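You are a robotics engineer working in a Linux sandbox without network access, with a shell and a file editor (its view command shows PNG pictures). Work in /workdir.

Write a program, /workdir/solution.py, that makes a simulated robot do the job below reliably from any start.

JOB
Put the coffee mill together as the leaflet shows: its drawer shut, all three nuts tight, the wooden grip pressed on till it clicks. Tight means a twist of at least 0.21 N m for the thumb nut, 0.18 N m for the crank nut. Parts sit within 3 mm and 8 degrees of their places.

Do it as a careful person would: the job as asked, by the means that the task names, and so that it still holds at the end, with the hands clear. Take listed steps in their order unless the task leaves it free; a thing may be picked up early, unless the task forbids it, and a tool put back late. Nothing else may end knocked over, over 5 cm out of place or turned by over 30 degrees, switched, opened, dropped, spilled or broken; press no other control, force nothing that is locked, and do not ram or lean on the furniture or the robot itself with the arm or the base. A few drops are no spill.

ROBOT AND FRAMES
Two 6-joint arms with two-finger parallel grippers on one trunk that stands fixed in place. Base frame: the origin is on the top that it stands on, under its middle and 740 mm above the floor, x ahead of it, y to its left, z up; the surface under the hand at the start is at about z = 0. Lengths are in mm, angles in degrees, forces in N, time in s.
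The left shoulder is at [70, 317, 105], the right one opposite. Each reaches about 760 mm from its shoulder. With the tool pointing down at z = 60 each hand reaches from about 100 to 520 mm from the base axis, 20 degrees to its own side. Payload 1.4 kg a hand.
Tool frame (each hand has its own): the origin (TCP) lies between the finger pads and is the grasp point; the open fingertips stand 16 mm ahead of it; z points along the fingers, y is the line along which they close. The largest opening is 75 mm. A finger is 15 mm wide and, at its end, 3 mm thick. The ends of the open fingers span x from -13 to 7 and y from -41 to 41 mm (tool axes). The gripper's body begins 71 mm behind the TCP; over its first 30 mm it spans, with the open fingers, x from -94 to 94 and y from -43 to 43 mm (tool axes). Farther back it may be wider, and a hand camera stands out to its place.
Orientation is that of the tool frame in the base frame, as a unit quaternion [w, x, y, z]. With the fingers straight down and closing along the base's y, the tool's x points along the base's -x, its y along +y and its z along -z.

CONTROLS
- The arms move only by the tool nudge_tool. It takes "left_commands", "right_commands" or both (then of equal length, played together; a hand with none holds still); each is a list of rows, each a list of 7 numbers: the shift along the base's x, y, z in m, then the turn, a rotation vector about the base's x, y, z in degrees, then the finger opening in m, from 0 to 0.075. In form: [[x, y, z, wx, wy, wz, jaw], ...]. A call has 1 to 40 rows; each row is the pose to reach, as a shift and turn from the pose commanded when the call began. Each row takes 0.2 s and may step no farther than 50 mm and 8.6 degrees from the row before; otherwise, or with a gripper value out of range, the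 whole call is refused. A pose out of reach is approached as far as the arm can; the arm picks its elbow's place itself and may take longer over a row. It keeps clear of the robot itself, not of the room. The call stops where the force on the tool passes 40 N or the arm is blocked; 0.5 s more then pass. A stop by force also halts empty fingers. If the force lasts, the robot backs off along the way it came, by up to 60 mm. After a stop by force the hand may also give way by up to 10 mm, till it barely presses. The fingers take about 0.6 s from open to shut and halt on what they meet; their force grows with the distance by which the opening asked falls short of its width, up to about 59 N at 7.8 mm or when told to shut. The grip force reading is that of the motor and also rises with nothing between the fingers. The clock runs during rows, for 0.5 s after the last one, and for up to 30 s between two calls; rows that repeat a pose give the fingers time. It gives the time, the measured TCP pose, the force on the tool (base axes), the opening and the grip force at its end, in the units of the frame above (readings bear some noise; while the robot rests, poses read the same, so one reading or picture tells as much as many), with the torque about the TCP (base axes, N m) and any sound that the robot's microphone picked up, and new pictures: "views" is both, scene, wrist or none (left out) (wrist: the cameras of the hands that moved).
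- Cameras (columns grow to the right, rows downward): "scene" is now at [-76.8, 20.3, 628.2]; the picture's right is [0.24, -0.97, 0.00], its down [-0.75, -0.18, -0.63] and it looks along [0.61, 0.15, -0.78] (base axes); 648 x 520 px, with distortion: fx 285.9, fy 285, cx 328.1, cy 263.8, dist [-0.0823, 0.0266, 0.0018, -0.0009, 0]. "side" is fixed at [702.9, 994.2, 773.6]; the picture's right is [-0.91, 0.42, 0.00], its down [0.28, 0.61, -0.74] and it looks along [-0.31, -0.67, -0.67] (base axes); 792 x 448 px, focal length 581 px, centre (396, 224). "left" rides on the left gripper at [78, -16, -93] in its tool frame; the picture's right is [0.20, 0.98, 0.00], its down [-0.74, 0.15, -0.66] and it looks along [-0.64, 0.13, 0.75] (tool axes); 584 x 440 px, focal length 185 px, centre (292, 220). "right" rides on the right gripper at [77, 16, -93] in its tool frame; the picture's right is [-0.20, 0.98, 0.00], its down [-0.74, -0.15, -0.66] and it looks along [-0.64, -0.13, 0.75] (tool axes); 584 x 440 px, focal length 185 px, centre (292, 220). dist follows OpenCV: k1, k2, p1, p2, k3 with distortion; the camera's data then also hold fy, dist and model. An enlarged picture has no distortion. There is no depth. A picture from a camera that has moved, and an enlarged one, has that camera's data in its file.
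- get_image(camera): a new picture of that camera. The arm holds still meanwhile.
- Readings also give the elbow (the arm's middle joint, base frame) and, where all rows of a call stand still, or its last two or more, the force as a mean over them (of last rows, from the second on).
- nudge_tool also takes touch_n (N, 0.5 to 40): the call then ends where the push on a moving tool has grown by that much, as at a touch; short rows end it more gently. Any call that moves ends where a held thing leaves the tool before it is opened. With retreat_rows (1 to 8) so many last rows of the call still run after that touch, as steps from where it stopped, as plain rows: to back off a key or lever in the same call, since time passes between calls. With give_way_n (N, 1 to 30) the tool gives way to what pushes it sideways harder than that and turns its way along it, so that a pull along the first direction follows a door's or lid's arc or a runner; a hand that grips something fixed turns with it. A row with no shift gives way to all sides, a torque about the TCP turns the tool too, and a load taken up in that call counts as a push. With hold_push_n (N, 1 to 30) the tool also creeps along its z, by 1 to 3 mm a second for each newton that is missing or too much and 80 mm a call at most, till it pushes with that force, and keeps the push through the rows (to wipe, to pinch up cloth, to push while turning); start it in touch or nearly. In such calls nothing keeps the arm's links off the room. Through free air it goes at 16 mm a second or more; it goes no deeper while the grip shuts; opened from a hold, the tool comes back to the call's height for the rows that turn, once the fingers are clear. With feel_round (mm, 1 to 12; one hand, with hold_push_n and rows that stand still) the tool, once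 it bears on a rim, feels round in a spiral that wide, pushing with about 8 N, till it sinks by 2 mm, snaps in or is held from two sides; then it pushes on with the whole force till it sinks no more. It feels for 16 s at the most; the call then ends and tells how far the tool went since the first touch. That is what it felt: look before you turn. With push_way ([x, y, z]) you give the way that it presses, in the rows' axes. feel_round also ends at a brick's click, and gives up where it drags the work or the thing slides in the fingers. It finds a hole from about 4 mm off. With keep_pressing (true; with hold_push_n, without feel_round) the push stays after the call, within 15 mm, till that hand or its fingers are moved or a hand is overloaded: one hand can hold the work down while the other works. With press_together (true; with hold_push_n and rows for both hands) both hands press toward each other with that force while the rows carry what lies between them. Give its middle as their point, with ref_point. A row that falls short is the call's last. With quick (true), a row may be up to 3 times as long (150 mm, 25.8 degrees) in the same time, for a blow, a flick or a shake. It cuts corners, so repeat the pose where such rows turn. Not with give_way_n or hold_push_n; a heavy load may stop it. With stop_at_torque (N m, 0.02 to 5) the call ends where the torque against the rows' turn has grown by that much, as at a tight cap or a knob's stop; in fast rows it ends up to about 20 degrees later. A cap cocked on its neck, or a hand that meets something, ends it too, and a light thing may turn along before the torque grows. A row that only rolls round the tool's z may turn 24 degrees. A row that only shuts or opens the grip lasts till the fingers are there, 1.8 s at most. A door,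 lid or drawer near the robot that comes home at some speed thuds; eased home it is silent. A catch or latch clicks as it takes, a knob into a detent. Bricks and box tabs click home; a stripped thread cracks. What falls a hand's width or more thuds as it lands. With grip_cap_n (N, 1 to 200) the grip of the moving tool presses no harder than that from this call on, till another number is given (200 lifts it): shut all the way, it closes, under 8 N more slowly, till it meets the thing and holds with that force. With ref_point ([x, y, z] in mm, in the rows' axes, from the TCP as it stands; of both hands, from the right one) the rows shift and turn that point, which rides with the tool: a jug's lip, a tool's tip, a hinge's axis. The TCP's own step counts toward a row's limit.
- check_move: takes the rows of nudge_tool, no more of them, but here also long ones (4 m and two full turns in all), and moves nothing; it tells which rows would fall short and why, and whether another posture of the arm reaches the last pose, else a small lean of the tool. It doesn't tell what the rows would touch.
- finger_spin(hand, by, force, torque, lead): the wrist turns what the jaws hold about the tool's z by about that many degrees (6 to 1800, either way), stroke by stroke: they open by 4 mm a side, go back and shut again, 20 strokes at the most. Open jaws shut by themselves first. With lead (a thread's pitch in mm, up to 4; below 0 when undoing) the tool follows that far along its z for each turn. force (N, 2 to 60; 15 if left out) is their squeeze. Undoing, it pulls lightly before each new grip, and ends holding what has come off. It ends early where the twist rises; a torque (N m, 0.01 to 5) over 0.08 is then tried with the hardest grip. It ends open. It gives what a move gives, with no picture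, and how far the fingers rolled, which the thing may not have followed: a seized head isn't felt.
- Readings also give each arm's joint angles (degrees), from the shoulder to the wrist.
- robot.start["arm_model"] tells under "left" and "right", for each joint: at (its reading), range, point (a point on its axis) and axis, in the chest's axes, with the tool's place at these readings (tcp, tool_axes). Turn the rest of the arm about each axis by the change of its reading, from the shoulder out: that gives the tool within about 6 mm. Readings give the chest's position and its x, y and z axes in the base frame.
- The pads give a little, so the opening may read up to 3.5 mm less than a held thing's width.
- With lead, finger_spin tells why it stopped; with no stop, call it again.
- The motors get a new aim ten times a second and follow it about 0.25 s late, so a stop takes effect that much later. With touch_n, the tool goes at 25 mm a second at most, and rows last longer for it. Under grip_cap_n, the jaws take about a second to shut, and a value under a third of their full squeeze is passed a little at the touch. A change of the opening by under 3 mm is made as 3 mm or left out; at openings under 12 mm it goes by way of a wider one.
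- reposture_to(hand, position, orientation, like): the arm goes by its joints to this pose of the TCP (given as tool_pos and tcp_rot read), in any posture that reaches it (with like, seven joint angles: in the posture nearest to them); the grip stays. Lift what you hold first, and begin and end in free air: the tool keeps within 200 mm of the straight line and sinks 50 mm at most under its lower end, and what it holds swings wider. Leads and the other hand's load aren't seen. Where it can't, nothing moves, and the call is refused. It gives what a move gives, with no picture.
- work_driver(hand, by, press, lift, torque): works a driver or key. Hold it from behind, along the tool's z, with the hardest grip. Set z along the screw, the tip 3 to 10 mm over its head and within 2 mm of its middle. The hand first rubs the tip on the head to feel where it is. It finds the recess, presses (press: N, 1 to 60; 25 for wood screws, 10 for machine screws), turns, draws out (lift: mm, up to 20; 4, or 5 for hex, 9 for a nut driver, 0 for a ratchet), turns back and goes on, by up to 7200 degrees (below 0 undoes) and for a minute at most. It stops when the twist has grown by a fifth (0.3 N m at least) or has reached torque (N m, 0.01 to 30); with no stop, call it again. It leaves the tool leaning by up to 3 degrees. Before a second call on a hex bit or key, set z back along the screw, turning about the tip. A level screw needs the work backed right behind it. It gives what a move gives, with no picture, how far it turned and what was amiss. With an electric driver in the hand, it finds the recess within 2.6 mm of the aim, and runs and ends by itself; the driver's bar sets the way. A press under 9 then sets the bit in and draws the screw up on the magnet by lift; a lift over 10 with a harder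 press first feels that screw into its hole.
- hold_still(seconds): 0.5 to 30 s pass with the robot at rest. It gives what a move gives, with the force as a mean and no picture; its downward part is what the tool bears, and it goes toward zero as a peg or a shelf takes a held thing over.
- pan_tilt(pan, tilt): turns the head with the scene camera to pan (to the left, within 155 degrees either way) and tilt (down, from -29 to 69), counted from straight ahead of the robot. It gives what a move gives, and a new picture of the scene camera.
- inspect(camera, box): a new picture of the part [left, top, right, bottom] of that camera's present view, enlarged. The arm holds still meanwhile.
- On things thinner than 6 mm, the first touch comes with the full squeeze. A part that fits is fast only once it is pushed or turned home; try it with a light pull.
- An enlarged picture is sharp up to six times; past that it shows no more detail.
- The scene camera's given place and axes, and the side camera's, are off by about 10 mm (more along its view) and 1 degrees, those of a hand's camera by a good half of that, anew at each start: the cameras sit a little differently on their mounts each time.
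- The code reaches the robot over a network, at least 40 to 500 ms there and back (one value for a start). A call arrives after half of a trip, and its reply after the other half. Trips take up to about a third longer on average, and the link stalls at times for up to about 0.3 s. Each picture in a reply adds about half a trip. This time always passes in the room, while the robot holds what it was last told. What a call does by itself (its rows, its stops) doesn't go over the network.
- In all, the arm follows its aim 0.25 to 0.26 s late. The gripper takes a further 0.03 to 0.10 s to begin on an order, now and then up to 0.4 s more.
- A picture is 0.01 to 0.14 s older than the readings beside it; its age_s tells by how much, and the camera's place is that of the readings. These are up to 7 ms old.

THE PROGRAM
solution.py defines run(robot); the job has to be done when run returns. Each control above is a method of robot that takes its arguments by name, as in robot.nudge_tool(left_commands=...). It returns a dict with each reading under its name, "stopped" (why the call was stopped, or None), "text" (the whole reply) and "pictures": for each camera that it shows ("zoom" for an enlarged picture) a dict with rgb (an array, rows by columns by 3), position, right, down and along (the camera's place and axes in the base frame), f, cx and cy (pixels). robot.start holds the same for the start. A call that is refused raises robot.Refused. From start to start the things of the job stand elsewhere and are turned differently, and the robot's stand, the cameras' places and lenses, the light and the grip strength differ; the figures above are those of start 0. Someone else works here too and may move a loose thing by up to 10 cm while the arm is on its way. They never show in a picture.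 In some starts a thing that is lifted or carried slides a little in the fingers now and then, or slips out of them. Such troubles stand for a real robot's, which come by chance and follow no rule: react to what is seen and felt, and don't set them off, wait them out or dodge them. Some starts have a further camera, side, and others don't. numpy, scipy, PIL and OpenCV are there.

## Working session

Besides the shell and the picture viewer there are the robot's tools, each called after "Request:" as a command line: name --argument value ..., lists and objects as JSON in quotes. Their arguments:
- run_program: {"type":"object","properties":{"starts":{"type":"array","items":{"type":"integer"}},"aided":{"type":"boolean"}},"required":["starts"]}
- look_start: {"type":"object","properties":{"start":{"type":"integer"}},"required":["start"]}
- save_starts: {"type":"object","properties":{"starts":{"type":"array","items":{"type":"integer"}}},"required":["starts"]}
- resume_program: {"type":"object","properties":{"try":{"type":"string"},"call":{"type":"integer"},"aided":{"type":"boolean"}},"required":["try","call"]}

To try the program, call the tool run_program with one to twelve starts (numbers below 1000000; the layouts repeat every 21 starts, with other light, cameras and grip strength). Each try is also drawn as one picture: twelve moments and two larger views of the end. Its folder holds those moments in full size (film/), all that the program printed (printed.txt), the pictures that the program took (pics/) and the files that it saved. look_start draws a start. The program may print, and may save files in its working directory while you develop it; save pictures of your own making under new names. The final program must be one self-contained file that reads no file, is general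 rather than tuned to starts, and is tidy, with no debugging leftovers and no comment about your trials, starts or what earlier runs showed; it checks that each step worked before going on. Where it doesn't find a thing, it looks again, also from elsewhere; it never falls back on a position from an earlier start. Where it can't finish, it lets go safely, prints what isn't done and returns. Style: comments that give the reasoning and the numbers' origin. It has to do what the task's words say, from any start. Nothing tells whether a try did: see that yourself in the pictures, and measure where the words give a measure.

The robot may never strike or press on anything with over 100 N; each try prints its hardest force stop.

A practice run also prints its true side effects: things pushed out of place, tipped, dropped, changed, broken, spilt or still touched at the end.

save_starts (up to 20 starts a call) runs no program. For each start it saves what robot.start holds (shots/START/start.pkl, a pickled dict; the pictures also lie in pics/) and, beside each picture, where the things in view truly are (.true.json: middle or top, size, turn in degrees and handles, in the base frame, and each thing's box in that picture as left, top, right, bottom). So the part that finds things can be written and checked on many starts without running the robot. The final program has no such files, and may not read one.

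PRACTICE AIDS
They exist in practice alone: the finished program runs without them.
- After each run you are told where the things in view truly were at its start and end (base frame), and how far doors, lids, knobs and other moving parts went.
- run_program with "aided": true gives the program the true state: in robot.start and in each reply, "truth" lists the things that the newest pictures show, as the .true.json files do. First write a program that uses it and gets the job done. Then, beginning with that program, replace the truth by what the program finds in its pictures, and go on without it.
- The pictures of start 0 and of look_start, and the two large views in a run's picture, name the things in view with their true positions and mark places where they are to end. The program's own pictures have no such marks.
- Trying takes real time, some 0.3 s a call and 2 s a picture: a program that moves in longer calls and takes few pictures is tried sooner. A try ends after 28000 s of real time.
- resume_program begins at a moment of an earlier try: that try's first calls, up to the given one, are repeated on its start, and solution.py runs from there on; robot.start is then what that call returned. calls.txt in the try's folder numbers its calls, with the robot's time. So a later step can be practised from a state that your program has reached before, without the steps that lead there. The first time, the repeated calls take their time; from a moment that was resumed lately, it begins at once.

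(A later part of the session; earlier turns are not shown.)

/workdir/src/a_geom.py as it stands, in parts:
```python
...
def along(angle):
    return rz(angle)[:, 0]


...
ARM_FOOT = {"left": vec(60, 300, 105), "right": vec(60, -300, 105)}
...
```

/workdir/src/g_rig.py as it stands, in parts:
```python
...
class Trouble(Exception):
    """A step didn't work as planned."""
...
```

```bash
cd /workdir && cat src/e_bearings.py src/f_room.py
```

```text
# --------------------------------------------------------------------------------------
# Calibration. The readings come from the motors, and the cameras sit a little off their
# given places. One Kalman filter learns all of that from pictures of the case and fingers.
# --------------------------------------------------------------------------------------

def gravity_torques(side, q):
    """Rough torques (N m) of the arm's own weight; the joints bend in proportion."""
    shoulder, elbow, wrist, cross, T = arm_points(side, q)
    places = np.array([(shoulder + elbow) / 2, (elbow + wrist) / 2, (wrist + cross) / 2, apply(T, (-40, 0, -100))])
    weights = vec(1.2, 0.9, 0.45, 0.9) * 9.81e-3
    pitch_axis = rz(q[0])[:, 1]
    joints = ((shoulder, pitch_axis), (elbow, pitch_axis), (wrist, pitch_axis), (cross, T[:3, :3] @ along(-q[5])), (cross, T[:3, 2]))
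    torques = np.zeros(6)
    for k, (point, axis) in enumerate(joints):
        moment = weights[min(k, 3):] @ (places[min(k, 3):] - point)
        torques[k + 1] = moment[0] * axis[1] - moment[1] * axis[0]
    return torques


def offset_pose(six):
    return pose(six[:3], rot(six[3:]))


def difference(A, B, pivot):
    """The step (shift, turn about the pivot) that takes B to A."""
    M = A @ inv(B)
    return np.r_[apply(M, pivot) - pivot, rotvec(M)]


class Viewpoint:
    """A camera's pose, with the readings from which it follows."""

    def __init__(self, name, given, bearings):
        self.name, self.given, self.camera = name, given, bearings.camera(name, given)


class Bearings:
    """The filter's state: for each arm 6 joint offsets, 6 sags and 6 numbers of its camera's
    mount; 6 for the scene camera; and the case's x, y and yaw, which serves as the landmark."""

    ARM = {"left": 0, "right": 18}
    SCENE, PLACE = np.arange(36, 42), np.arange(42, 45)

    def __init__(self, mounts):
        self.mounts = mounts
        # The spreads are those that the robot's description gives. The sag (degrees per N m)
        # shows in the wrist's small motors; 0.45 was measured on its pitch.
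        mean = np.r_[np.zeros(6), 0, 0, 0, 0.45, 0.35, 0, np.zeros(6)]
        arm = np.r_[1.2, 1.0, 1.0, 1.3, 1.8, 3.0, 0, 0.08, 0.1, 0.1, 0.25, 0.2, 4, 4, 9, 0.4, 0.4, 0.4]
        self.x = np.r_[mean, mean, np.zeros(9)]
        self.P = np.diag(np.r_[arm, arm, 8, 8, 16, 0.8, 0.8, 0.8, 0, 0, 0] ** 2)

    def bend(self, side, q, x=None):
        own = (self.x if x is None else x)[self.ARM[side]:]
        return own[:6] + own[6:12] * gravity_torques(side, q)

    def tool(self, side, q, x=None):
        """Where the tool truly is when the joints read q."""
        return forward(side, q + self.bend(side, q, x))

    def reading_for(self, side, true_q):
        return true_q - self.bend(side, true_q - self.bend(side, true_q))

    def mount(self, side, x=None):
        first = self.ARM[side] + 12
        return self.mounts[side] @ offset_pose((self.x if x is None else x)[first:first + 6])

    def camera(self, name, given, x=None):
        """A camera's true pose; `given` is the scene camera's given pose, or an arm's joints."""
        if name == "scene":
            return given @ offset_pose((self.x if x is None else x)[self.SCENE])
        return self.tool(name, given, x) @ self.mount(name, x)

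    def case(self, x=None):
        return flat(*(self.x if x is None else x)[self.PLACE])

    def forget_case(self, T, shift, turn):
        """The case has moved, to about T."""
        self.x[self.PLACE] = T[0, 3], T[1, 3], yaw_of(T)
        self.P[self.PLACE], self.P[:, self.PLACE] = 0, 0
        self.loosen_case(shift, turn)

    def loosen_case(self, shift, turn):
        self.P[self.PLACE, self.PLACE] += vec(shift, shift, turn) ** 2

    def seeming(self, view, placed, pivot):
        """Where a thing at placed(x) should seem to be in this view, and how that changes with x."""
        def seems(x):
            return view.camera @ inv(self.camera(view.name, view.given, x)) @ placed(x)

        T = seems(self.x)
        own = self.SCENE if view.name == "scene" else self.ARM[view.name] + np.arange(18)
        H = np.zeros((6, len(self.x)))
        for k in np.r_[own, self.PLACE]:
            H[:, k] = difference(seems(self.x + 0.01 * np.eye(len(self.x))[k]), T, pivot) / 0.01
        return T, H

    def doubt(self, view, placed, pivot):
        """Covariance of where a thing at placed(x) may seem to be."""
        H = self.seeming(view, placed, pivot)[1]
        return H @ self.P @ H.T + self.jitter(view, pivot)

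    @staticmethod
    def jitter(view, pivot):
        """What the filter can't explain: 0.3 mm and 0.1 degrees of the camera's pose in each picture."""
        lever = np.eye(6)
        lever[:3, 3:] = np.cross(np.eye(3), pivot - view.camera[:3, 3]).T * np.pi / 180
        return lever @ spread(0.3, 0.1) @ lever.T

    def learn(self, view, mesh, placed, others=(), noise=None, least=0.5):
        """Fit a mesh where placed(x) has it and take the result in. Gives the fit, or None."""
        pivot = apply(placed(self.x), mesh.points.mean(0))
        noise = self.jitter(view, pivot) if noise is None else noise
        before = self.x.copy()
        for round_ in range(3):
            T, H = self.seeming(view, placed, pivot)
            S = H @ self.P @ H.T + noise
            if round_ == 0:
                fit = locate(view, mesh, T, S, pivot, others, tries=4, restarts=24)
            else:
                fit = refine([view], mesh, T, S, pivot, others)
            if fit.cover < least or fit.count < 60 or fit.strain > 7:
                self.x = before
                return None
            gain = self.P @ H.T @ np.linalg.inv(S)
            self.x = self.x + gain @ fit.step
            # A long step isn't linear, so it is taken again from where it led.
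            if norm(fit.step[:3]) * norm(fit.step[3:]) < 4:
                break
        self.P = self.P - gain @ (S - fit.covariance) @ gain.T
        return fit


# --------------------------------------------------------------------------------------
# Keeping clear. The arm is a heap of balls (x, y, z, radius); everything else is blocks.
# --------------------------------------------------------------------------------------

def finger_balls():
    balls = []
    for z in (13.9, 10, 5, 0, -6, -13, -21, -30, -40, -50):
        front, back, thick = (np.interp(z, FINGER[:, 0], FINGER[:, k]) for k in (2, 3, 5))
        radius = thick / 2
        count = int((front - back) / max(5, 1.5 * radius)) + 1
        balls += [(x, radius, z, radius) for x in np.linspace(back + 0.7 * radius, front - 0.7 * radius, count)]
    return np.array(balls + [(x, 16, -60, 12) for x in np.linspace(-84, -4, 6)])


FINGER_BALLS = finger_balls()
# The rack housing and the motor behind it, each with 3 mm to spare.
BODY_BALLS = np.array([(x, y, -74, 15) for x in np.linspace(-79, -9, 5) for y in np.linspace(-34, 34, 5)]
                      + [(-44, 0, z, 34) for z in (-100, -125, -150)] + [(-76, 0, -105, 20)])
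# What is always there: the head's pole, and the arms' columns and foot plates.
POLE = [post(45, 0, 70), post(28, 70, 700)]
FOOT = [post(52, 0, 150), slab(-40, 40, -103, 103, 0, 14)]


def hand_balls(gap, camera):
    one = FINGER_BALLS + (0, gap / 2, 0, 0)
    stalk = [(*(vec(-16, 0, -110) * (1 - share) + camera * share), 8) for share in np.linspace(0.1, 0.85, 7)]
    return np.vstack([one, one * (1, -1, 1, 1), BODY_BALLS, stalk, [(*(camera + (5, 0, -6)), 19)]])


def link_balls(side, q):
    """Balls of the upper arm, forearm and wrist, with 8 mm to spare; and the tool's pose."""
    shoulder, elbow, wrist, cross, T = arm_points(side, q)
    knee = elbow + rz(q[0]) @ ry(q[1] + q[2]) @ vec(FOREARM[0], 0, 55)
    steps = np.linspace(0, 1, 5)[:, None]
    centres = np.vstack([shoulder + (0.2 + 0.8 * steps) * (elbow - shoulder), knee + steps * (wrist - knee), (wrist + cross) / 2, cross])
    return np.c_[centres, [50] * 5 + [42] * 5 + [45, 45]], T


def placed_blocks(blocks, T):
    """Blocks in the base frame: x, y, cosine, sine, half length, half width, rounding, bottom, top."""
    blocks = np.asarray(blocks, float)
    centres = apply(T, np.c_[blocks[:, :2], np.zeros(len(blocks))])
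    return np.c_[centres[:, :2], np.tile(T[:2, 0], (len(blocks), 1)), blocks[:, 2:5], blocks[:, 5:] + T[2, 3]]


def gaps_to(blocks, balls):
    """The distance from each ball (rows) to each block (columns); below 0 they overlap."""
    dx, dy = balls[:, :1] - blocks[:, 0], balls[:, 1:2] - blocks[:, 1]
    u = np.abs(dx * blocks[:, 2] + dy * blocks[:, 3]) - blocks[:, 4]
    v = np.abs(dy * blocks[:, 2] - dx * blocks[:, 3]) - blocks[:, 5]
    aside = np.hypot(np.maximum(u, 0), np.maximum(v, 0)) + np.minimum(np.maximum(u, v), 0) - blocks[:, 6]
    above = np.maximum(blocks[:, 7] - balls[:, 2:3], balls[:, 2:3] - blocks[:, 8])
    return np.hypot(np.maximum(aside, 0), np.maximum(above, 0)) + np.minimum(np.maximum(aside, above), 0) - balls[:, 3:]


def least_gap(balls, others):
    return float((np.linalg.norm(balls[:, None, :3] - others[:, :3], axis=2) - balls[:, 3:] - others[:, 3]).min())


def balls_of(kind):
    """Balls that fill a part's blocks, for when it is carried."""
    balls = []
    for x, y, a, b, rounding, low, high in kind.blocks:
        half = vec(a + rounding, b + rounding, (high - low) / 2)
        radius = min(half.min(), 12)
        grid = [np.linspace(-h + radius, h - radius, math.ceil((h - radius) / max(radius, 6)) + 1) for h in half]
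        for u, v, w in itertools.product(*grid):
            out = math.hypot(u, v) / max(rounding - radius, 1e-6) if a == b == 0 else 0
            balls.append((x + u / max(out, 1), y + v / max(out, 1), (low + high) / 2 + w, radius))
    return np.array(balls)


class Room:
    """What one arm has to keep clear of, and paths through it."""

    def __init__(self, side, camera, blocks, other_arm, ground=None):
        self.side, self.camera, self.other_arm, self.ground = side, camera, other_arm, ground
        other = ARM_FOOT[SIDES[side == "left"]]
        self.blocks = np.vstack([placed_blocks(POLE, np.eye(4)), placed_blocks(FOOT, flat(*other[:2])), *blocks])
        self.own_foot = placed_blocks(FOOT, flat(*ARM_FOOT[side][:2]))
        self._hands = {}

    def at_joints(self, q, gap, load=None):
        """The least clearance of the arm at these true joint angles; `load` is balls in the tool frame."""
        if gap not in self._hands:
            self._hands[gap] = hand_balls(gap, self.camera)
        hand = self._hands[gap] if load is None else np.vstack([self._hands[gap], load])
        links, T = link_balls(self.side, q)
        hand = np.c_[apply(T, hand[:, :3]), hand[:, 3]]
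        balls = np.vstack([hand, links])
        reach = self.blocks[:, 4:7].sum(1) + 60
        near = ((self.blocks[:, :2] + reach[:, None] > balls[:, :2].min(0)) & (self.blocks[:, :2] - reach[:, None] < balls[:, :2].max(0))).all(1)
        gaps = [(balls[:, 2] - balls[:, 3]).min(), gaps_to(self.own_foot, hand).min() - 10, least_gap(hand[-40:], links[:4]) - 5]
        if near.any():
            gaps.append(gaps_to(self.blocks[near], balls).min())
        if self.other_arm is not None:
            gaps.append(least_gap(balls[::2], self.other_arm) - 15)
        if self.ground is not None:
            gaps.append((self.ground.room_at(balls[:, :2]) - balls[:, 3]).min())
        return float(min(gaps))

    def at(self, T, gap, load=None):
        """The clearance at a tool pose; -99 if it is out of reach."""
        q = solve_arm(self.side, T)
        return -99.0 if q is None or (q < JOINT_LOW).any() or (q > JOINT_HIGH).any() else self.at_joints(q, gap, load)

    def free_run(self, a, b, gap, load, margin):
        """Whether the straight run between two sets of joint angles keeps the margin."""
        # The most that any point of the arm moves, in mm for each degree of each joint.
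        travel = float(np.abs(b - a) @ vec(11, 11, 8, 5, 3.5, 2.2))
        done = 0.0
        while done < travel:
            clear = self.at_joints(a + (b - a) * done / travel, gap, load)
            if clear < margin:
                return False
            done += max(6.0, min(clear, 60) - margin / 2)
        return True

    def path(self, a, b, gap, load=None, margin=18):
        """Joint angles to pass through from a to b, or None. Grows a tree from each end."""
        # The ends may lie close to things, so each first rises to where the margin holds.
        ends = [self.way_out(q, gap, load, margin) for q in (a, b)]
        margin = min(margin, *(self.at_joints(end[-1], gap, load) - 1 for end in ends))
        if margin < 2:
            return None

        def free(p, q):
            return self.free_run(p, q, gap, load, margin)

        dice = np.random.default_rng(0)
        trees = [[[end[-1]]] for end in ends]
        way = [ends[0][-1], ends[1][-1]] if free(ends[0][-1], ends[1][-1]) else None
        for attempt in range(600):
            if way:
                break
            # Halfway and higher is tried first; later the guesses stray ever farther.
            guess = a + (b - a) * dice.uniform(-0.1, 1.1, 6) + dice.normal(0, min(8 + attempt, 40), 6) - vec(0, 20, 5, 15, 0, 0) * dice.uniform(0, 1.5)
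            guess = np.clip(guess, JOINT_LOW, JOINT_HIGH)
            if self.at_joints(guess, gap, load) < margin:
                continue
            grown = []
            for tree in trees:
                branch = min(tree, key=lambda branch: norm(branch[-1] - guess))
                if free(branch[-1], guess):
                    tree.append(branch + [guess])
                    grown.append(tree[-1])
            if len(grown) == 2:
                way = grown[0] + grown[1][-2::-1]
        if way is None:
            return None
        short = [way[0]]
        while len(way) > 1:
            way = way[next(k for k in range(len(way) - 1, 0, -1) if k == 1 or free(way[0], way[k])):]
            short.append(way[0])
        return ends[0][:-1] + short + ends[1][-2::-1]

    def way_out(self, q, gap, load, margin):
        """Short steps from q, each to more clearance, till the margin holds."""
        way, clear = [q], self.at_joints(q, gap, load)
        while clear < margin + 2 and len(way) < 12:
            T = forward(self.side, way[-1])
            inward = unit((ARM_FOOT[self.side] - T[:3, 3]) * (1, 1, 0))
            steps = [shifted(T, 8 * unit(d)) for d in (Z, -T[:3, 2], Z + inward, inward, Z - inward, Z + T[:3, 1], Z - T[:3, 1])]
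            gained, best = max(((self.at(step, gap, load), step) for step in steps), key=lambda pair: pair[0])
            if gained < clear + 0.3:
                break
            way.append(solve_arm(self.side, best))
            clear = gained
        return way
```

```bash
cd /workdir && cat src/g_rig.py src/h_bench.py src/j_hands.py
```

```text
# --------------------------------------------------------------------------------------
# The robot. Callers give and get true poses; the calibration turns them into readings.
# --------------------------------------------------------------------------------------

class Trouble(Exception):
    """A step didn't work as planned."""


class Arm:
    def __init__(self, side, rig):
        self.side, self.rig = side, rig
        self.q = self.aim = self.gap = self.force = None      # read joints, commanded pose
        self.jaw = 75.0                                        # commanded opening
        self.held, self.hold = None, None                      # the thing, and its pose in the tool frame

    def take(self, reply):
        w, *xyz = reply[self.side + "_tcp_rot"]
        R = Rotation.from_quat([*xyz, w]).as_matrix()
        by_joints = forward(self.side, joints_from_reading(self.side, reply[self.side + "_joint angles"]))
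        # Both readings of the orientation are rounded, so their mean is better than either.
        self.read = pose(reply[self.side + "_tool_pos"], between(pose(R=R), by_joints, 0.5)[:3, :3])
        q = solve_arm(self.side, self.read)
        self.q = joints_from_reading(self.side, reply[self.side + "_joint angles"]) if q is None else q
        self.gap, self.force = reply[self.side + "_finger_gap"], np.array(reply[self.side + "_force"])
        if self.aim is None:
            self.aim = self.read

    @property
    def T(self):
        return self.rig.bearings.tool(self.side, self.q)

    @property
    def true_q(self):
        return self.q + self.rig.bearings.bend(self.side, self.q)

    @property
    def aimed(self):
        """The true pose that the present command stands for."""
        q = solve_arm(self.side, self.aim)
        return self.rig.bearings.tool(self.side, self.q if q is None else q)

    def command_for(self, T):
        q = solve_arm(self.side, T)
        if q is None:
            raise Trouble("a pose is out of reach")
        return forward(self.side, self.rig.bearings.reading_for(self.side, q))

    def play(self, aims, jaws=None, **options):
        """Send commanded poses as rows, with an opening for each."""
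        jaws = np.broadcast_to(self.jaw if jaws is None else jaws, len(aims))
        for first in range(0, len(aims), 40):
            part = list(zip(aims[first:first + 40], jaws[first:first + 40]))
            rows = [[float(v) for v in (*(A[:3, 3] - self.aim[:3, 3]) / 1000, *rotvec(A @ inv(self.aim)), np.clip(jaw, 0, 75) / 1000)]
                    for A, jaw in part]
            reply = self.rig.take(self.rig.robot.nudge_tool(**{self.side + "_commands": rows}, **options))
            self.aim, self.jaw = part[-1][0], float(part[-1][1])
            if reply["stopped"]:
                self.aim = self.read
                raise Trouble(reply["stopped"])
        return reply

    def glide(self, aims, pace=1.0, jaw=None, rest=0):
        """Run through commanded poses, easing in and out. At pace 1 a row is 40 mm or 7.5 degrees."""
        aims = [self.aim] + list(aims)
        marks = np.cumsum([0] + [max(d / 40, a / 7.5, 1e-6) for d, a in map(apart, aims, aims[1:])]) / pace
        rows = []
        for start, end in itertools.pairwise(np.linspace(0, marks[-1], math.ceil(marks[-1] / 33) + 1)):
            count = math.ceil(end - start + min(2.0, 1.5 * (end - start)))
            speeds = np.minimum(1, np.minimum(np.arange(count) + 1, count - np.arange(count)) / 3)
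            for mark in start + (end - start) * np.cumsum(speeds) / speeds.sum():
                k = min(max(np.searchsorted(marks, mark), 1), len(aims) - 1)
                rows.append(between(aims[k - 1], aims[k], (mark - marks[k - 1]) / (marks[k] - marks[k - 1])))
        return self.play(rows + rows[-1:] * rest, jaw)

    def line(self, *poses, speed=100, jaw=None, rest=0):
        """Straight lines through true poses, at up to `speed` mm/s."""
        return self.glide([self.command_for(T) for T in poses], speed / 200, jaw, rest)

    def follow(self, path, pace=1.0, jaw=None, rest=0):
        """Along a path of true joint angles."""
        dense = [a + (b - a) * share for a, b in itertools.pairwise(path)
                 for share in np.linspace(0, 1, math.ceil(np.abs(b - a).max() / 4) + 2)[1:]]
        return self.glide([forward(self.side, self.rig.bearings.reading_for(self.side, q)) for q in dense], pace, jaw, rest)

    def grip(self, jaw, **options):
        return self.play([self.aim] * 2, jaw, **options)


class Rig:
    def __init__(self, robot):
        self.robot = robot
        self.arms = {side: Arm(side, self) for side in SIDES}
        self.take(robot.start)
        self.lenses = dict(robot.start["pictures"])
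        self.bearings = Bearings({side: inv(self.arms[side].read) @ camera_pose(self.lenses[side]) for side in SIDES})

    def take(self, reply):
        for arm in self.arms.values():
            if arm.side + "_tool_pos" in reply:
                arm.take(reply)
        return reply

    def turn_head(self, pan, tilt):
        reply = self.take(self.robot.pan_tilt(pan=float(pan), tilt=float(np.clip(tilt, -29, 69))))
        self.lenses["scene"] = reply["pictures"]["scene"]

    def given(self, name):
        return camera_pose(self.lenses["scene"]) if name == "scene" else self.arms[name].q.copy()

    def box_around(self, name, points):
        """The box of that camera's picture that holds these points, of the picture's own shape."""
        lens = self.lenses[name]
        size = vec(*lens["rgb"].shape[1::-1])
        if points is None:
            return [0, 0, *size]
        local = apply(inv(self.bearings.camera(name, self.given(name))), points)
        rays = np.clip(local[:, :2] / np.maximum(local[:, 2:], 10), -1.7, 1.7)
        k1, k2 = lens.get("dist", (0, 0))[:2]
        squares = (rays ** 2).sum(1, keepdims=True)
        at = rays * (1 + k1 * squares + k2 * squares ** 2) * lens["f"] + (lens["cx"], lens["cy"])
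        low, high = np.clip(at.min(0), 0, size), np.clip(at.max(0), 0, size)
        half = size / 2 * np.clip(((high - low) / size).max(), 1 / 6, 1)      # sharp up to six times
        middle = np.clip((low + high) / 2, half, size - half)
        return [*(middle - half), *(middle + half)]

    def look(self, name, points=None, around=0.0):
        """A picture, enlarged to show these points with `around` mm to spare."""
        if points is not None:
            points = np.atleast_2d(points)
            points = (points[::len(points) // 200 + 1, None] + around * np.vstack([np.eye(3), -np.eye(3)])).reshape(-1, 3)
        box = [float(v) for v in self.box_around(name, points)]
        picture = self.robot.inspect(camera=name, box=box)["pictures"]["zoom"]
        given = camera_pose(picture) if name == "scene" else self.given(name)
        view = View(picture, self.bearings.camera(name, given))
        view.name, view.given = name, given
        if name != "scene":
            view.hiders = [finger_mesh(self.arms[name].gap).at(inv(self.bearings.mount(name)))]
        return view

    def renew(self, view):
        """Bring a view's camera pose up to date with the calibration."""
        view.camera = self.bearings.camera(view.name, view.given)
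        return view


# --------------------------------------------------------------------------------------
# The bench: where the things are, and looking at them with the hand cameras.
# --------------------------------------------------------------------------------------

class Thing:
    """A part. It lies loose on the table, is held by an arm, or sits in the case."""

    def __init__(self, kind, T, bench):
        self.kind, self.bench, self.lying = kind, bench, T
        self.seat = self.holder = None          # its pose in the case's frame; the arm that holds it
        self.doubt = 5.0                        # how far off its place on the table may be

    def placed(self, x=None):
        """Its pose under a state of the calibration."""
        bearings = self.bench.bearings
        if self.holder:
            return bearings.tool(self.holder.side, self.holder.q, x) @ self.holder.hold
        if self.kind is CASE:
            return bearings.case(x)
        return self.lying if self.seat is None else bearings.case(x) @ self.seat

    T = property(placed)

    @property
    def middle(self):
        return apply(self.T, self.kind.middle)

    @property
    def loose(self):
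        return self.seat is None and not self.holder and self.kind not in (CASE, BLOCK)

    def blocks(self):
        if tilt_of(self.T) < 20:
            return placed_blocks(self.kind.blocks, flat(*self.T[:2, 3], yaw_of(self.T), self.T[2, 3]))
        # Tipped over, it takes up the box that holds it.
        frame = flat(*self.middle[:2], heading(self.T[:3, 2]))
        points = apply(inv(frame) @ self.T, self.kind.mesh.points)
        return placed_blocks([slab(*np.c_[points.min(0), points.max(0)].ravel())], frame)


class Bench(Rig):
    def __init__(self, robot):
        super().__init__(robot)
        self.things, self.ground = [], None

    def the(self, kind):
        return next(thing for thing in self.things if thing.kind is kind)

    def room(self, arm, skip=(), extra=()):
        other = self.arms[SIDES[arm.side == "left"]]
        links, T = link_balls(other.side, other.true_q)
        hand = hand_balls(other.gap, self.bearings.mount(other.side)[:3, 3])[3::4]
        blocks = [thing.blocks() for thing in self.things if thing not in skip and thing is not arm.held]
        return Room(arm.side, self.bearings.mount(arm.side)[:3, 3], blocks + list(extra),
                    np.vstack([links, np.c_[apply(T, hand[:, :3]), hand[:, 3] + 5]]), self.ground)

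    def travel(self, arm, T, jaw=None, pace=1.0):
        """Go to a pose by a path that keeps clear of everything."""
        load = None
        if arm.held:
            load = balls_of(arm.held.kind)
            load[:, :3] = apply(arm.hold, load[:, :3])
        goal = solve_arm(arm.side, T)
        path = None if goal is None else self.room(arm).path(arm.true_q, goal, arm.gap if jaw is None else max(arm.gap, jaw), load)
        if path is None:
            raise Trouble("there is no free path")
        arm.follow(path, pace, jaw, rest=1)

    def others_than(self, *things, near=None):
        """The meshes that may hide something near a point."""
        return [(other.kind.mesh, other.T) for other in self.things
                if other not in things and norm((other.middle - near)[:2]) < 140 + other.kind.radius]

    def spare(self, name, thing):
        """Millimetres to leave around a thing so that it is surely in an enlarged picture."""
        doubt = self.bearings.doubt(Viewpoint(name, self.given(name), self.bearings), thing.placed, thing.middle)
        return 4 + 3 * math.sqrt(np.trace(doubt[:3, :3]) / 3)

    def sight_case(self, name):
        """Learn from a picture of the case. Gives the fit, or None."""
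        case = self.the(CASE)
        view = self.look(name, apply(case.T, CASE.mesh.points), self.spare(name, case))
        return self.bearings.learn(view, CASE.mesh, self.bearings.case, self.others_than(case, near=case.middle))

    def sight_fingers(self, arm):
        """Learn the camera's mount from a picture of the fingers."""
        tips = [(x, y * (arm.gap / 2 + 8), z) for x, z in ((0, 15), (0, -35), (-35, -30)) for y in (-1, 1)]
        view = self.look(arm.side, apply(arm.T, tips), 14)
        view.hiders = []
        return self.bearings.learn(view, finger_mesh(arm.gap), lambda x: self.bearings.tool(arm.side, view.given, x),
                                   noise=spread(0.5, 0.3), least=0.6)

    def sight_loose(self, thing, name):
        """Fit a thing on the table where it is thought to be. Gives the fit, or None."""
        kind, T = thing.kind, thing.T
        view = self.look(name, apply(T, kind.mesh.points), self.spare(name, thing) + 2.5 * thing.doubt)
        prior = self.bearings.doubt(view, thing.placed, thing.middle) + spread((thing.doubt, thing.doubt, 0.3), (0.2, 0.2, 1.5 * thing.doubt))
        fit = locate(view, kind.mesh, T, prior, thing.middle, self.others_than(thing, near=thing.middle), tries=4, restarts=6)
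        return fit if fit.cover > 0.45 and fit.strain < 5 else None

    def sight_held(self, arm, view=None, slip=1.0):
        """Measure how the thing sits in the fingers. The pads fix its sideways place, but it
        may have slid on them or turned about the line on which they close."""
        thing = arm.held
        view = view or self.look(arm.side, apply(thing.T, thing.kind.mesh.points), 4 + 4 * slip)
        prior = spread((2 * slip, 0.6, 2 * slip), (1.0, 4 * slip, 1.5), arm.T)
        fit = locate(view, thing.kind.mesh, thing.T, prior, apply(arm.T, (0, 0, 8)), self.others_than(thing, near=thing.middle),
                     tries=3, restarts=6)
        if fit.cover < 0.4:
            return None
        arm.hold = inv(arm.T) @ fit.T
        return fit


# --------------------------------------------------------------------------------------
# Taking and putting.
# --------------------------------------------------------------------------------------

class Grasp:
    """The tool's pose in a part's frame, with the width between the pads. The fingertips go down
    to `low`; the pads bear on `depth` mm above that, over `point`."""

    def __init__(self, width, low, depth, lean, facing=0.0, point=(0, 0), cost=0.0):
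        self.width, self.lean, self.cost = width, lean, cost
        self.opening = min(75.0, width + 16)
        R = tool_rot(facing, lean)
        # The pad's middle line runs 19 degrees off the tool's z, and the tip is 11 mm wide.
        tip = vec(*point, low + 5.5 * abs(math.sin(math.radians(lean)))) + along(facing) * depth / 2 * math.tan(math.radians(lean - 19))
        self.tool = pose(tip - R @ FINGER_TIP, R)


def likes(kind, step=12):
    """The turns about its own axis that leave a part as it was."""
    return [pose(R=rz(turn)) for turn in range(0, 360, kind.period or step)]


def backed_off(T, distance):
    """The pose from which the tool comes in: between straight above and straight behind."""
    return shifted(T, distance * unit(2 * Z - T[:3, 2]))


class Hands(Bench):
    def settle(self, arm, T, within=0.45, tries=6):
        """The joints stick and stop some 0.5 mm off, at random; nudge them till the TCP is at T."""
        for _ in range(tries):
            miss = T[:3, 3] - arm.T[:3, 3]
            if norm(miss * (1, 1, 0.5)) < within:
                return True
            arm.play([shifted(arm.aim, 0.7 * miss)] * 2)
        return False

    def rate(self, room, poses, gap, least=0.5):
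        """How good a run of tool poses is, from its clearance and the joints' slack; None if blocked."""
        spare = min(slack(room.side, T) for T in poses)
        if spare < 2:
            return None
        clear = 99.0
        for T in poses:
            clear = min(clear, room.at(T, gap))
            if clear < least:
                return None
        q = solve_arm(room.side, poses[0])
        return min(clear, 12) + 0.4 * min(spare, 20) - 0.03 * abs(q[5]) - 0.03 * abs(q[4])

    def take_thing(self, arm, thing, grasp, turn):
        """Pick a thing up off the table. `turn` is the like pose of it to which the grasp applies."""
        self.travel(arm, backed_off(thing.T @ turn @ grasp.tool, 40), grasp.opening)
        fit = self.sight_loose(thing, arm.side)
        if fit is None:
            raise Trouble(f"the {thing.kind.name} isn't where it was")
        seen = flat(*fit.p[:2], yaw_of(fit.T) if thing.kind.period else yaw_of(thing.T), fit.p[2]) @ turn
        T = seen @ grasp.tool
        arm.line(backed_off(T, 20), T, speed=60, rest=1)
        self.settle(arm, T, 0.9, 2)
        arm.grip(0)
        if abs(arm.gap - grasp.width + 1) > 3:
            raise Trouble(f"the fingers missed the {thing.kind.name}")
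        hold = inv(arm.T) @ seen
        arm.held, arm.hold, thing.holder = thing, hold @ pose(hold[1, :3] * (grasp.tool[:3, 1] @ -grasp.tool[:3, 3] - hold[1, 3])), arm
        arm.line(shifted(arm.aimed, 30 * Z), speed=60, rest=1)
        return self.sight_held(arm)
```

```bash
cd /workdir && cat src/x_dev.py tmp/lib1.py tmp/e6.py tmp/e7.py mk py sv.py dev.py
```

```text
# ---- development only ----
import pickle, os
np.set_printoptions(precision=2,suppress=True,linewidth=200)
_LOG=open('log.txt','a')
_CALLS=open('replies.txt','a')
def log(*a):
    print(*a,file=_LOG,flush=True)
def truth_things(t):
    t=t['things'] if isinstance(t,dict) else t
    out={}
    for x in t: out[x['name']+('2' if x['name'] in out else '')]=x
    return out
TRUTH={}
class Spy:
    def __init__(s,robot):
        s._r=robot; s.start=robot.start; s.Refused=robot.Refused; s.n=0; s.calls=0; s.clock=0; s.truth=robot.start.get('truth'); s.last=robot.start
        if s.truth: TRUTH.update(truth_things(s.truth))
    def __getattr__(s,name):
        f=getattr(s._r,name)
        def call(**k):
            r=f(**k); s.calls+=1; s.clock=r.get('clock',s.clock)
            if 'left_tool_pos' in r: s.last=r
            if r.get('truth'): s.truth=r['truth']; TRUTH.update(truth_things(s.truth))
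            extra=[l for l in r['text'].split('\n') if not l.startswith(('left_','right_','chest','clock','head pan','truth'))] if name not in('inspect','get_image') else []
            print('#%d %.1f %s'%(s.calls,s.clock,name),[len(v) if isinstance(v,list) else v for v in k.values()],[l[:400] for l in extra],file=_CALLS,flush=True)
            if r.get('stopped') or any(w in r['text'] for w in ('sound','heard','click','thud','crack')): log('   #%d %.0fs %s'%(s.calls,s.clock,name),r.get('stopped'),extra)
            return r
        return call
_look=Rig.look
def _look2(self,name,points=None,around=0.0):
    v=_look(self,name,points,around); s=self.robot; v.n=s.n
    d=dict(f=v.f,cx=v.centre[0]+.5,cy=v.centre[1]+.5,camera=v.camera,name=name,given=v.given,x=self.bearings.x.copy(),mounts=self.bearings.mounts,truth=s.truth,call=s.calls,
           q={k:a.q for k,a in self.arms.items()},gap={k:a.gap for k,a in self.arms.items()},T={k:a.T for k,a in self.arms.items()},
           png=cv2.imencode('.png',v.rgb[...,::-1])[1])
    pickle.dump(d,open('v%03d.pkl'%s.n,'wb')); s.n+=1
    return v
Rig.look=_look2
NAMES={'mill case':(CASE,(0,8)),'grounds drawer':(DRAWER,(0,-33.5)),'outer burr':(BURR,(0,0)),'steel spindle':(SPINDLE,(0,0)),'thrust washer':(WASHER,(0,0)),'cone burr':(CONE,(0,0)),'spindle sleeve':(SLEEVE,(0,0)),'red hopper':(HOPPER,(0,0)),'hopper cover':(COVER,(0,0)),'notched grind ring':(GRIND_RING,(0,0)),'lock ring':(LOCK_RING,(0,0)),'crank arm':(CRANK,(-34.5,0)),'thumb nut':(THUMB_NUT,(0,0)),'thumb nut2':(THUMB_NUT,(0,0)),'crank nut':(CRANK_NUT,(0,0)),'wooden crank grip':(GRIP,(0,0))}
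def true_pose(n,t=None):
    t=t or TRUTH[n]; k,off=NAMES[n]
    return flat(*t['centre'][:2],t['yaw'],t['foot_top_z'][0])@pose((*off,0))
def tell(b,*names):
    b.robot.get_image(camera='scene'); C=true_pose('mill case')
    for n in names:
        t=TRUTH[n]; T=inv(C)@true_pose(n); log('      truth #%d'%b.robot.calls,n,T[:3,3],'yaw %.0f tilt'%yaw_of(T),t['tilt'],t['foot_top_z'])
def _wrap(cls,name):
    f=getattr(cls,name)
    def w(self,*a,**k):
        r=f(self,*a,**k); log('    %s v%d #%d'%(name,self.robot.n-1,self.robot.calls),[x.kind.name if isinstance(x,Thing) else x.side if isinstance(x,Arm) else x for x in a if isinstance(x,(Thing,Arm,str))],r and '%.2f n%d s%.1f %s'%(r.cover,r.count,r.strain,r.step)); return r
    setattr(cls,name,w)
for _n in dir(Bench):
    if _n.startswith('sight_'): _wrap(Bench,_n)
def save_state(b,tag):
    r=b.robot; b.robot=None
    try: pickle.dump(b,open('state_%s.pkl'%tag,'wb'))
    except Exception as e: log('no save',e)
    b.robot=r; log('STATE',tag,'call',r.calls,'clock',r.clock)
def eye_pose(side,bear,room,target,az,el,dist,gap=75):
    """tool pose whose camera looks at target from that direction, target above the fingers"""
    best=None
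    for lean in (-10,0,10,20,30,40):
        for df in (0,-25,25):
            R=tool_rot(az+df,lean); eye=target-dist*(rz(az)@vec(math.cos(math.radians(el)),0,-math.sin(math.radians(el))))
            T=pose(eye-R@bear.mount(side)[:3,3],R); l=apply(inv(T),target)-bear.mount(side)[:3,3]
            # angle from the tool axis toward the fingers
            a=math.degrees(math.atan2(-l[0],l[2])); s=math.degrees(math.atan2(l[1],l[2]))
            if not -2<a<24 or abs(s)>35 or room.at(T,gap)<25: continue
            c=abs(a-10)+abs(df)*0.2
            if best is None or c<best[0]: best=(c,T)

def park(side): return pose(ARM_FOOT[side]*(1,1,0)+vec(0,0,270)+190*along(50 if side=='left' else 10),tool_rot(50 if side=='left' else 10,45))
def dump(b,tag):
    d=dict(x=b.bearings.x,P=b.bearings.P,mounts=b.bearings.mounts,lenses=b.lenses,truth=TRUTH,things=[(t.kind.name,t.lying,t.seat,t.holder and t.holder.side,t.doubt) for t in b.things],arms={s:(a.aim,a.jaw,a.hold) for s,a in b.arms.items()},calls=b.robot.calls,extra=getattr(b,'extra',{}))
    b.take(b.robot.hold_still(seconds=0.5)); d['calls']=b.robot.calls
    pickle.dump(d,open('state_%s.pkl'%tag,'wb')); log('STATE',tag,'call',b.robot.calls,'clock',b.robot.clock)
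def restore(robot,f,cls=None):
    d=pickle.load(open(f,'rb')); robot=Spy(robot); robot.start=dict(robot.start,pictures=d['lenses']); robot.calls=d['calls']; b=(cls or Hands)(robot); TRUTH.update(d['truth'])
    b.bearings.x,b.bearings.P,b.bearings.mounts=d['x'],d['P'],d['mounts']; K={k.name:k for k in globals().values() if isinstance(k,Kind)}; b.extra=d['extra']
    for s,(aim,jaw,hold) in d['arms'].items(): b.arms[s].aim,b.arms[s].jaw,b.arms[s].hold=aim,jaw,hold
    for n,T,seat,h,dbt in d['things']:
        t=Thing(K[n],T,b); t.seat=seat; t.doubt=dbt; b.things.append(t)
        if h: t.holder=b.arms[h]; b.arms[h].held=t
    return b
def begin(robot):
    robot=Spy(robot); b=Hands(robot); B=b.bearings
    for side in SIDES: b.travel(b.arms[side],shifted(b.arms[side].T,10*Z)) 
    for side in SIDES:
        a=b.arms[side]; b.sight_fingers(a); a.grip(45); b.sight_fingers(a); a.grip(75)
    def fill():
        b.things=[]
        for n,(k,off) in NAMES.items():
            if n not in TRUTH: continue
            T=true_pose(n)
            if k is GRIP: T=pose(TRUTH[n]['centre'],rz(TRUTH[n]['yaw'])@ry(86))@pose((0,0,-19))
            b.things.append(Thing(k,T,b))
            if k is SPINDLE: b.things.append(Thing(BLOCK,flat(*T[:2,3],0),b))
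    B.forget_case(true_pose('mill case'),0.4,0.4); fill()
    for side in SIDES: b.travel(b.arms[side],park(side))
    robot.get_image(camera='scene'); fill(); b.sight_case('scene')
    side='left'; a=b.arms[side]; target=apply(B.case(),(0,0,60)); h=heading(target-ARM_FOOT[side]); r=norm((target-ARM_FOOT[side])[:2]); n=0
    for az,el,dist in [(h,45,max(300,r-150)),(h+40,50,max(280,r-150)),(h+70,65,270),(h,70,260),(h-70,65,270),(h-40,45,max(300,r-150))]:
        T=eye_pose(side,B,b.room(a),target,az,el,dist)
        if T is None: continue
        b.travel(a,T); b.sight_case(side)
    fill(); log(len(b.things),B.x[:18]); return b
def plan(b,arm,thing,grasps,seats,path):
    """best (grasp, turn, seat)"""
    best=None; r0=b.room(arm,skip=[thing]); C=b.bearings.case()
    for g in grasps:
        picks=[(b.rate(r0,[thing.T@t@g.tool,backed_off(thing.T@t@g.tool,40),shifted(thing.T@t@g.tool,30*Z)],g.opening),i) for i,t in enumerate(likes(thing.kind))]
        puts=[(b.rate(r0,[C@s@pose(d)@g.tool for d in path],g.width+8),i) for i,s in enumerate(seats)]
        picks=[p for p in picks if p[0] is not None]; puts=[p for p in puts if p[0] is not None]
        if picks and puts:
            c=max(picks)[0]+max(puts)[0]-g.cost
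            if best is None or c>best[0]: best=(c,g,likes(thing.kind)[max(picks)[1]],seats[max(puts)[1]])
    log('PLAN',thing.kind.name,best and (round(best[0],1),best[1].lean,round(yaw_of(thing.T@best[2]@best[1].tool)+180),round(yaw_of(C@best[3]@best[1].tool)+180)))
    return best[1:]
def let_go(b,arm,seat,more=14):
    t=arm.held; arm.grip(min(75,arm.gap+more)); t.seat,t.holder,arm.held=seat,None,None
def say(arm,tag,P=None):
    log('   ',tag,'#%d'%arm.rig.robot.calls,'part',(inv(arm.rig.bearings.case())@arm.T@arm.hold)[:3,3],'lag',arm.aim[:3,3]-arm.read[:3,3],rotvec(arm.aim@inv(arm.read)),'F',arm.force,'gap',arm.gap)
def run(robot):
    b=begin(robot); a=b.arms['left']; B=b.bearings; dump(b,'cal')
    t=b.the(BURR); g,turn,seat=plan(b,a,t,[Grasp(35.4,9.5,11,l,0) for l in (0,10,20,30)],[pose((0,0,HEX_FLOOR))@k for k in likes(BURR)],[(0,0,0),(0,0,40)])
    b.take_thing(a,t,g,turn); log(inv(g.tool)[:3,3],a.hold[:3,3],rotvec(a.hold@g.tool))
    b.travel(a,B.case()@seat@pose((0,0,22))@inv(a.hold)); f=b.sight_case('left'); b.sight_held(a)
    T=f.T@seat@inv(a.hold); a.line(shifted(T,10*Z),speed=30,rest=1); b.settle(a,shifted(T,10*Z)); say(a,'hover'); tell(b,'outer burr')
    for dz in (4,0,-2):
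        a.line(shifted(T,dz*Z),speed=15,rest=1); say(a,dz)
    tell(b,'outer burr'); let_go(b,a,seat); a.line(shifted(a.aimed,40*Z)); tell(b,'outer burr'); b.look('left',t.middle,40); dump(b,'burr')
    t=b.the(SPINDLE); g,turn,seat=plan(b,a,t,[Grasp(6,78,25,l,0) for l in (20,25,30,35)],[pose((0,0,SPINDLE_FOOT))@k for k in likes(WASHER)],[(0,0,0),(0,0,55)])
    b.take_thing(a,t,g,turn); log(inv(g.tool)[:3,3],a.hold[:3,3],rotvec(a.hold@g.tool)); b.look('left')
    b.travel(a,B.case()@seat@pose((0,0,45))@inv(a.hold)); f=b.sight_case('left'); b.sight_held(a)
    T=f.T@seat@inv(a.hold); a.line(shifted(T,17*Z),speed=30,rest=1); b.settle(a,shifted(T,17*Z)); say(a,'hover'); tell(b,'steel spindle')
    for dz in (11,5,0,-2):
        a.line(shifted(T,dz*Z),speed=15,rest=1); say(a,dz)
    tell(b,'steel spindle'); dump(b,'spindle_in'); let_go(b,a,seat,20); a.line(shifted(a.aimed,60*Z)); tell(b,'steel spindle'); b.look('left',t.middle,80); dump(b,'spindle')
def run(robot):
    b=restore(robot,'/workdir/runs/009_start13/state_burr.pkl'); a=b.arms['left']; B=b.bearings
    t=b.the(SPINDLE); g,turn,seat=plan(b,a,t,[Grasp(6,78,25,l,0) for l in (20,25,30,35)],[pose((0,0,SPINDLE_FOOT))@k for k in likes(WASHER)],[(0,0,0),(0,0,55)])
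    b.take_thing(a,t,g,turn); log(inv(g.tool)[:3,3],a.hold[:3,3],rotvec(a.hold@g.tool)); b.look('left')
    b.travel(a,B.case()@seat@pose((0,0,45))@inv(a.hold)); f=b.sight_case('left'); b.sight_held(a)
    T=f.T@seat@inv(a.hold); a.line(shifted(T,17*Z),speed=30,rest=1); b.settle(a,shifted(T,17*Z)); say(a,'hover'); tell(b,'steel spindle')
    for dz in (11,5,0,-2):
        a.line(shifted(T,dz*Z),speed=15,rest=1); say(a,dz)
    tell(b,'steel spindle'); dump(b,'spindle_in'); let_go(b,a,seat,20); a.line(shifted(a.aimed,60*Z)); tell(b,'steel spindle'); b.look('left',t.middle,80); dump(b,'spindle')
#!/bin/bash
cd /workdir; cat src/[a-w]_*.py src/x_dev.py "$@" > solution.py; python3 -m py_compile solution.py
#!/bin/bash
cd /workdir; rm -f tmp/a.png; PYTHONPATH=$PYTHONPATH:/workdir OMP_NUM_THREADS=1 OPENBLAS_NUM_THREADS=1 exec python3 "$@"
# sv.py run cols scale gain n n n : montage of saved views
from dev import *
run=glob.glob(f'runs/{sys.argv[1]}*')[0]; ims=[]
for k in sys.argv[5:]:
    im=cv2.imdecode(pickle.load(open(f'{run}/v{int(k):03d}.pkl','rb'))['png'],1)[...,::-1]; s=float(sys.argv[3])
    im=cv2.resize(np.clip(im*float(sys.argv[4]),0,255).astype(np.uint8),None,fx=s,fy=s,interpolation=cv2.INTER_AREA); cv2.putText(im,k,(4,16),0,0.6,(255,0,255),2); ims.append(im)
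grid(ims,int(sys.argv[2]))
import sys,pickle,glob,json,os
def load(*names):
    g={}
    for n in names:
        exec(compile(open(f'/workdir/src/{n}.py').read(),n,'exec'),g)
    return g
import numpy as np, cv2
np.set_printoptions(precision=2,suppress=True,linewidth=200)
def draw(g,view,items,scale=1,img=None,gain=1.0,count=900):
    im=cv2.resize(np.clip(view.rgb*gain,0,255).astype(np.uint8),None,fx=scale,fy=scale,interpolation=cv2.INTER_CUBIC) if img is None else img
    cols=[(0,255,0),(255,0,255),(0,255,255),(255,255,0),(255,128,0)]
    for k,(m,T) in enumerate(items):
        e,s=g['outline'](view,m,T,[x for j,x in enumerate(items) if j!=k],count)
        if not len(e): continue
        P,_=g['edge_points'](m,e,s); at=(view.project(g['apply'](T,P))+0.5)*scale-0.5
        at=np.round(at).astype(int); ok=(at[:,0]>=0)&(at[:,1]>=0)&(at[:,0]<im.shape[1])&(at[:,1]<im.shape[0]); at=at[ok]
        im[at[:,1],at[:,0]]=cols[k%5]
        if scale>1: im[np.minimum(at[:,1]+1,im.shape[0]-1),at[:,0]]=cols[k%5]
    return im
def grid(ims,cols,out='/workdir/tmp/a.png'):
    h=max(i.shape[0] for i in ims); w=max(i.shape[1] for i in ims); rows=(len(ims)+cols-1)//cols
    W=np.zeros((rows*h,cols*w,3),np.uint8)
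    for k,i in enumerate(ims): W[k//cols*h:k//cols*h+i.shape[0],k%cols*w:k%cols*w+i.shape[1]]=i
    cv2.imwrite(out,W[...,::-1])
def things(t):
    out={}
    for x in t: out[x['name']+('2' if x['name'] in out else '')]=x
    return out
CORE=('a_geom','b_mesh','c_parts','d_vision','e_bearings','f_room','g_rig')
def loadview(g,f):
    d=pickle.load(open(f,'rb')); d['rgb']=cv2.imdecode(d['png'],1)[...,::-1]
    v=g['View'](d,d['camera']); v.name=d['name']; v.given=d['given']; v.d=d
    if v.name!='scene':
        b=g['Bearings'](d['mounts']); b.x=d['x']; v.hiders=[g['finger_mesh'](d['gap'][v.name]).at(g['inv'](b.mount(v.name)))]
    return v
```

```bash
cd /workdir && python3 - <<'E'
import re
p='src/g_rig.py'; s=open(p).read()
s=s.replace('''            if reply["stopped"]:
                self.aim = self.read
                raise Trouble(reply["stopped"])
''','''            if reply["stopped"] or "out of reach" in reply["text"]:
                self.aim = self.read
                raise Trouble(reply["stopped"] or "the arm couldn't follow")
''')
open(p,'w').write(s)
p='src/f_room.py'; s=open(p).read()
s=s.replace('''        if near.any():
''','''        # With the wrist over its own column, the controller no longer knows which way to swing.
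        gaps.append(((links[[9, 11], :2] - ARM_FOOT[self.side][:2]) @ along(q[0])[:2]).min() - 50)
        if near.any():
''')
open(p,'w').write(s)
E
cat tmp/t.py tmp/e8.py; grep -h "out of reach" runs/*/replies.txt | head; ./mk tmp/lib1.py tmp/e7.py
```

```text
from dev import *
import re,collections
g=load(*CORE); globals().update(g)
D=pickle.load(open('runs/011_start13/probe.pkl','rb')); print(collections.Counter(re.sub(r'[-\d.]+','N',d[2])[:260] for d in D).most_common(12))
ok=[]
for side,Q,t in D:
    m=re.search(r'rows? (\d+)',t)
    k=int(m.group(1))-1 if m and 'short' in t else 20
    ok+=list(Q[:k])
    if k<20:
        s,e,w,c,T=arm_points(side,Q[k]); print(side[0],k,np.round(Q[k]),'elb',np.round(e),'tcp',np.round(T[:3,3]),re.findall(r'\(row \d+: ([^;)]*)',t)[:1])
ok=np.array(ok); print(ok.min(0),ok.max(0))
def run(robot):
    r0=robot; robot=Spy(robot); b=Hands(robot); rng=np.random.default_rng(int(abs(robot.start['head pan, tilt'][0])*10)); out=[]
    for side in SIDES: b.travel(b.arms[side],shifted(b.arms[side].T,10*Z)); b.travel(b.arms[side],park(side))
    for side in SIDES:
        a=b.arms[side]; room=b.room(a); q0=solve_arm(side,a.aim); n=0
        while n<130:
            q=rng.uniform(JOINT_LOW,JOINT_HIGH)
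            if room.at_joints(q,75)<5 or not room.free_run(q0,q,75,None,3): continue
            Q=[q0+(q-q0)*s for s in np.linspace(0,1,21)[1:]]; P=[forward(side,x) for x in Q]
            if apart(P[-1],a.aim)[1]>170: continue
            rows=[[float(v) for v in (*(A[:3,3]-a.aim[:3,3])/1000,*rotvec(A@inv(a.aim)),0.075)] for A in P]
            try: r=r0.check_move(**{side+'_commands':rows})
            except robot.Refused as e: continue
            out.append((side,np.array(Q),r['text'])); n+=1
    pickle.dump(out,open('probe.pkl','wb')); print(robot.start['arm_model']['left'] and [j['range'] for j in robot.start['arm_model']['left']['joints']])
#48 59.6 nudge_tool [26] ["left hand out of reach, approached as far as the arm can: row 12 (row 12: the arm can't take that pose from this posture; short by 29.0 mm and 6.0 degrees)", "left joints allow a turn about the tool's z of: [0.0, 0.0]"]
```

View /workdir/start0/pics/000_scene.png

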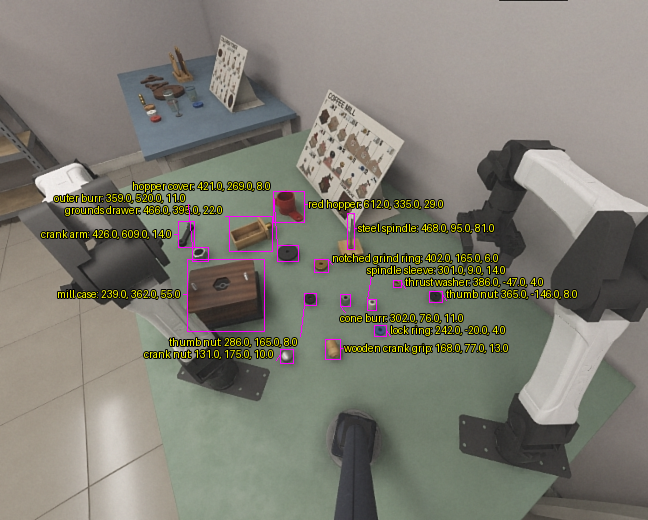

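Request:
resume_program --try "009_start13" --call 47 --aided true

```text
start 13: the program ran to its end; ended at 95 s after 30 calls; force stops 0; side effects: none; picture: runs/012_start13/film.png
truly, at the start (base frame, mm): mill case middle [348.0, 288.0, 55.0], turned -135.0 degrees; grounds drawer middle [540.0, 315.0, 22.0], turned -132.0 degrees; outer burr middle [339.0, 437.0, 11.0], turned -32.0 degrees; steel spindle middle [253.0, 190.0, 81.0], turned -139.0 degrees; thrust washer middle [408.0, 84.0, 4.0], turned -47.0 degrees; cone burr middle [442.0, 199.0, 11.0], turned 55.0 degrees; spindle sleeve middle [296.0, 40.0, 14.0], turned -130.0 degrees; red hopper middle [562.0, 491.0, 29.0], turned 4.0 degrees; hopper cover middle [232.0, 568.0, 8.0], turned 107.0 degrees; notched grind ring middle [340.0, -47.0, 6.0], turned 134.0 degrees; lock ring middle [131.0, 128.0, 4.0], turned 63.0 degrees; crank arm middle [217.0, 332.0, 14.0], turned -108.0 degrees; thumb nut middle [139.0, -9.0, 8.0], turned -131.0 degrees; thumb nut middle [419.0, 154.0, 8.0], turned 62.0 degrees; crank nut middle [306.0, 131.0, 10.0], turned -130.0 degrees; wooden crank grip middle [145.0, 230.0, 13.0], turned -35.0 degrees
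truly, at the end (base frame, mm): mill case middle [348.0, 288.0, 55.0], turned -135.0 degrees; grounds drawer middle [540.0, 315.0, 22.0], turned -132.0 degrees; outer burr middle [353.0, 283.0, 92.0], turned -75.0 degrees; steel spindle middle [363.0, 283.0, 143.0], turned -90.0 degrees; thrust washer middle [408.0, 84.0, 4.0], turned -47.0 degrees; cone burr middle [442.0, 199.0, 11.0], turned 55.0 degrees; spindle sleeve middle [296.0, 40.0, 14.0], turned -130.0 degrees; red hopper middle [562.0, 491.0, 29.0], turned 4.0 degrees; hopper cover middle [232.0, 568.0, 8.0], turned 107.0 degrees; notched grind ring middle [340.0, -47.0, 6.0], turned 134.0 degrees; lock ring middle [131.0, 128.0, 4.0], turned 63.0 degrees; crank arm middle [217.0, 332.0, 14.0], turned -108.0 degrees; thumb nut middle [139.0, -9.0, 8.0], turned -131.0 degrees; thumb nut middle [419.0, 154.0, 8.0], turned 62.0 degrees; crank nut middle [306.0, 131.0, 10.0], turned -130.0 degrees; wooden crank grip middle [144.0, 227.0, 13.0], turned -103.0 degrees
```

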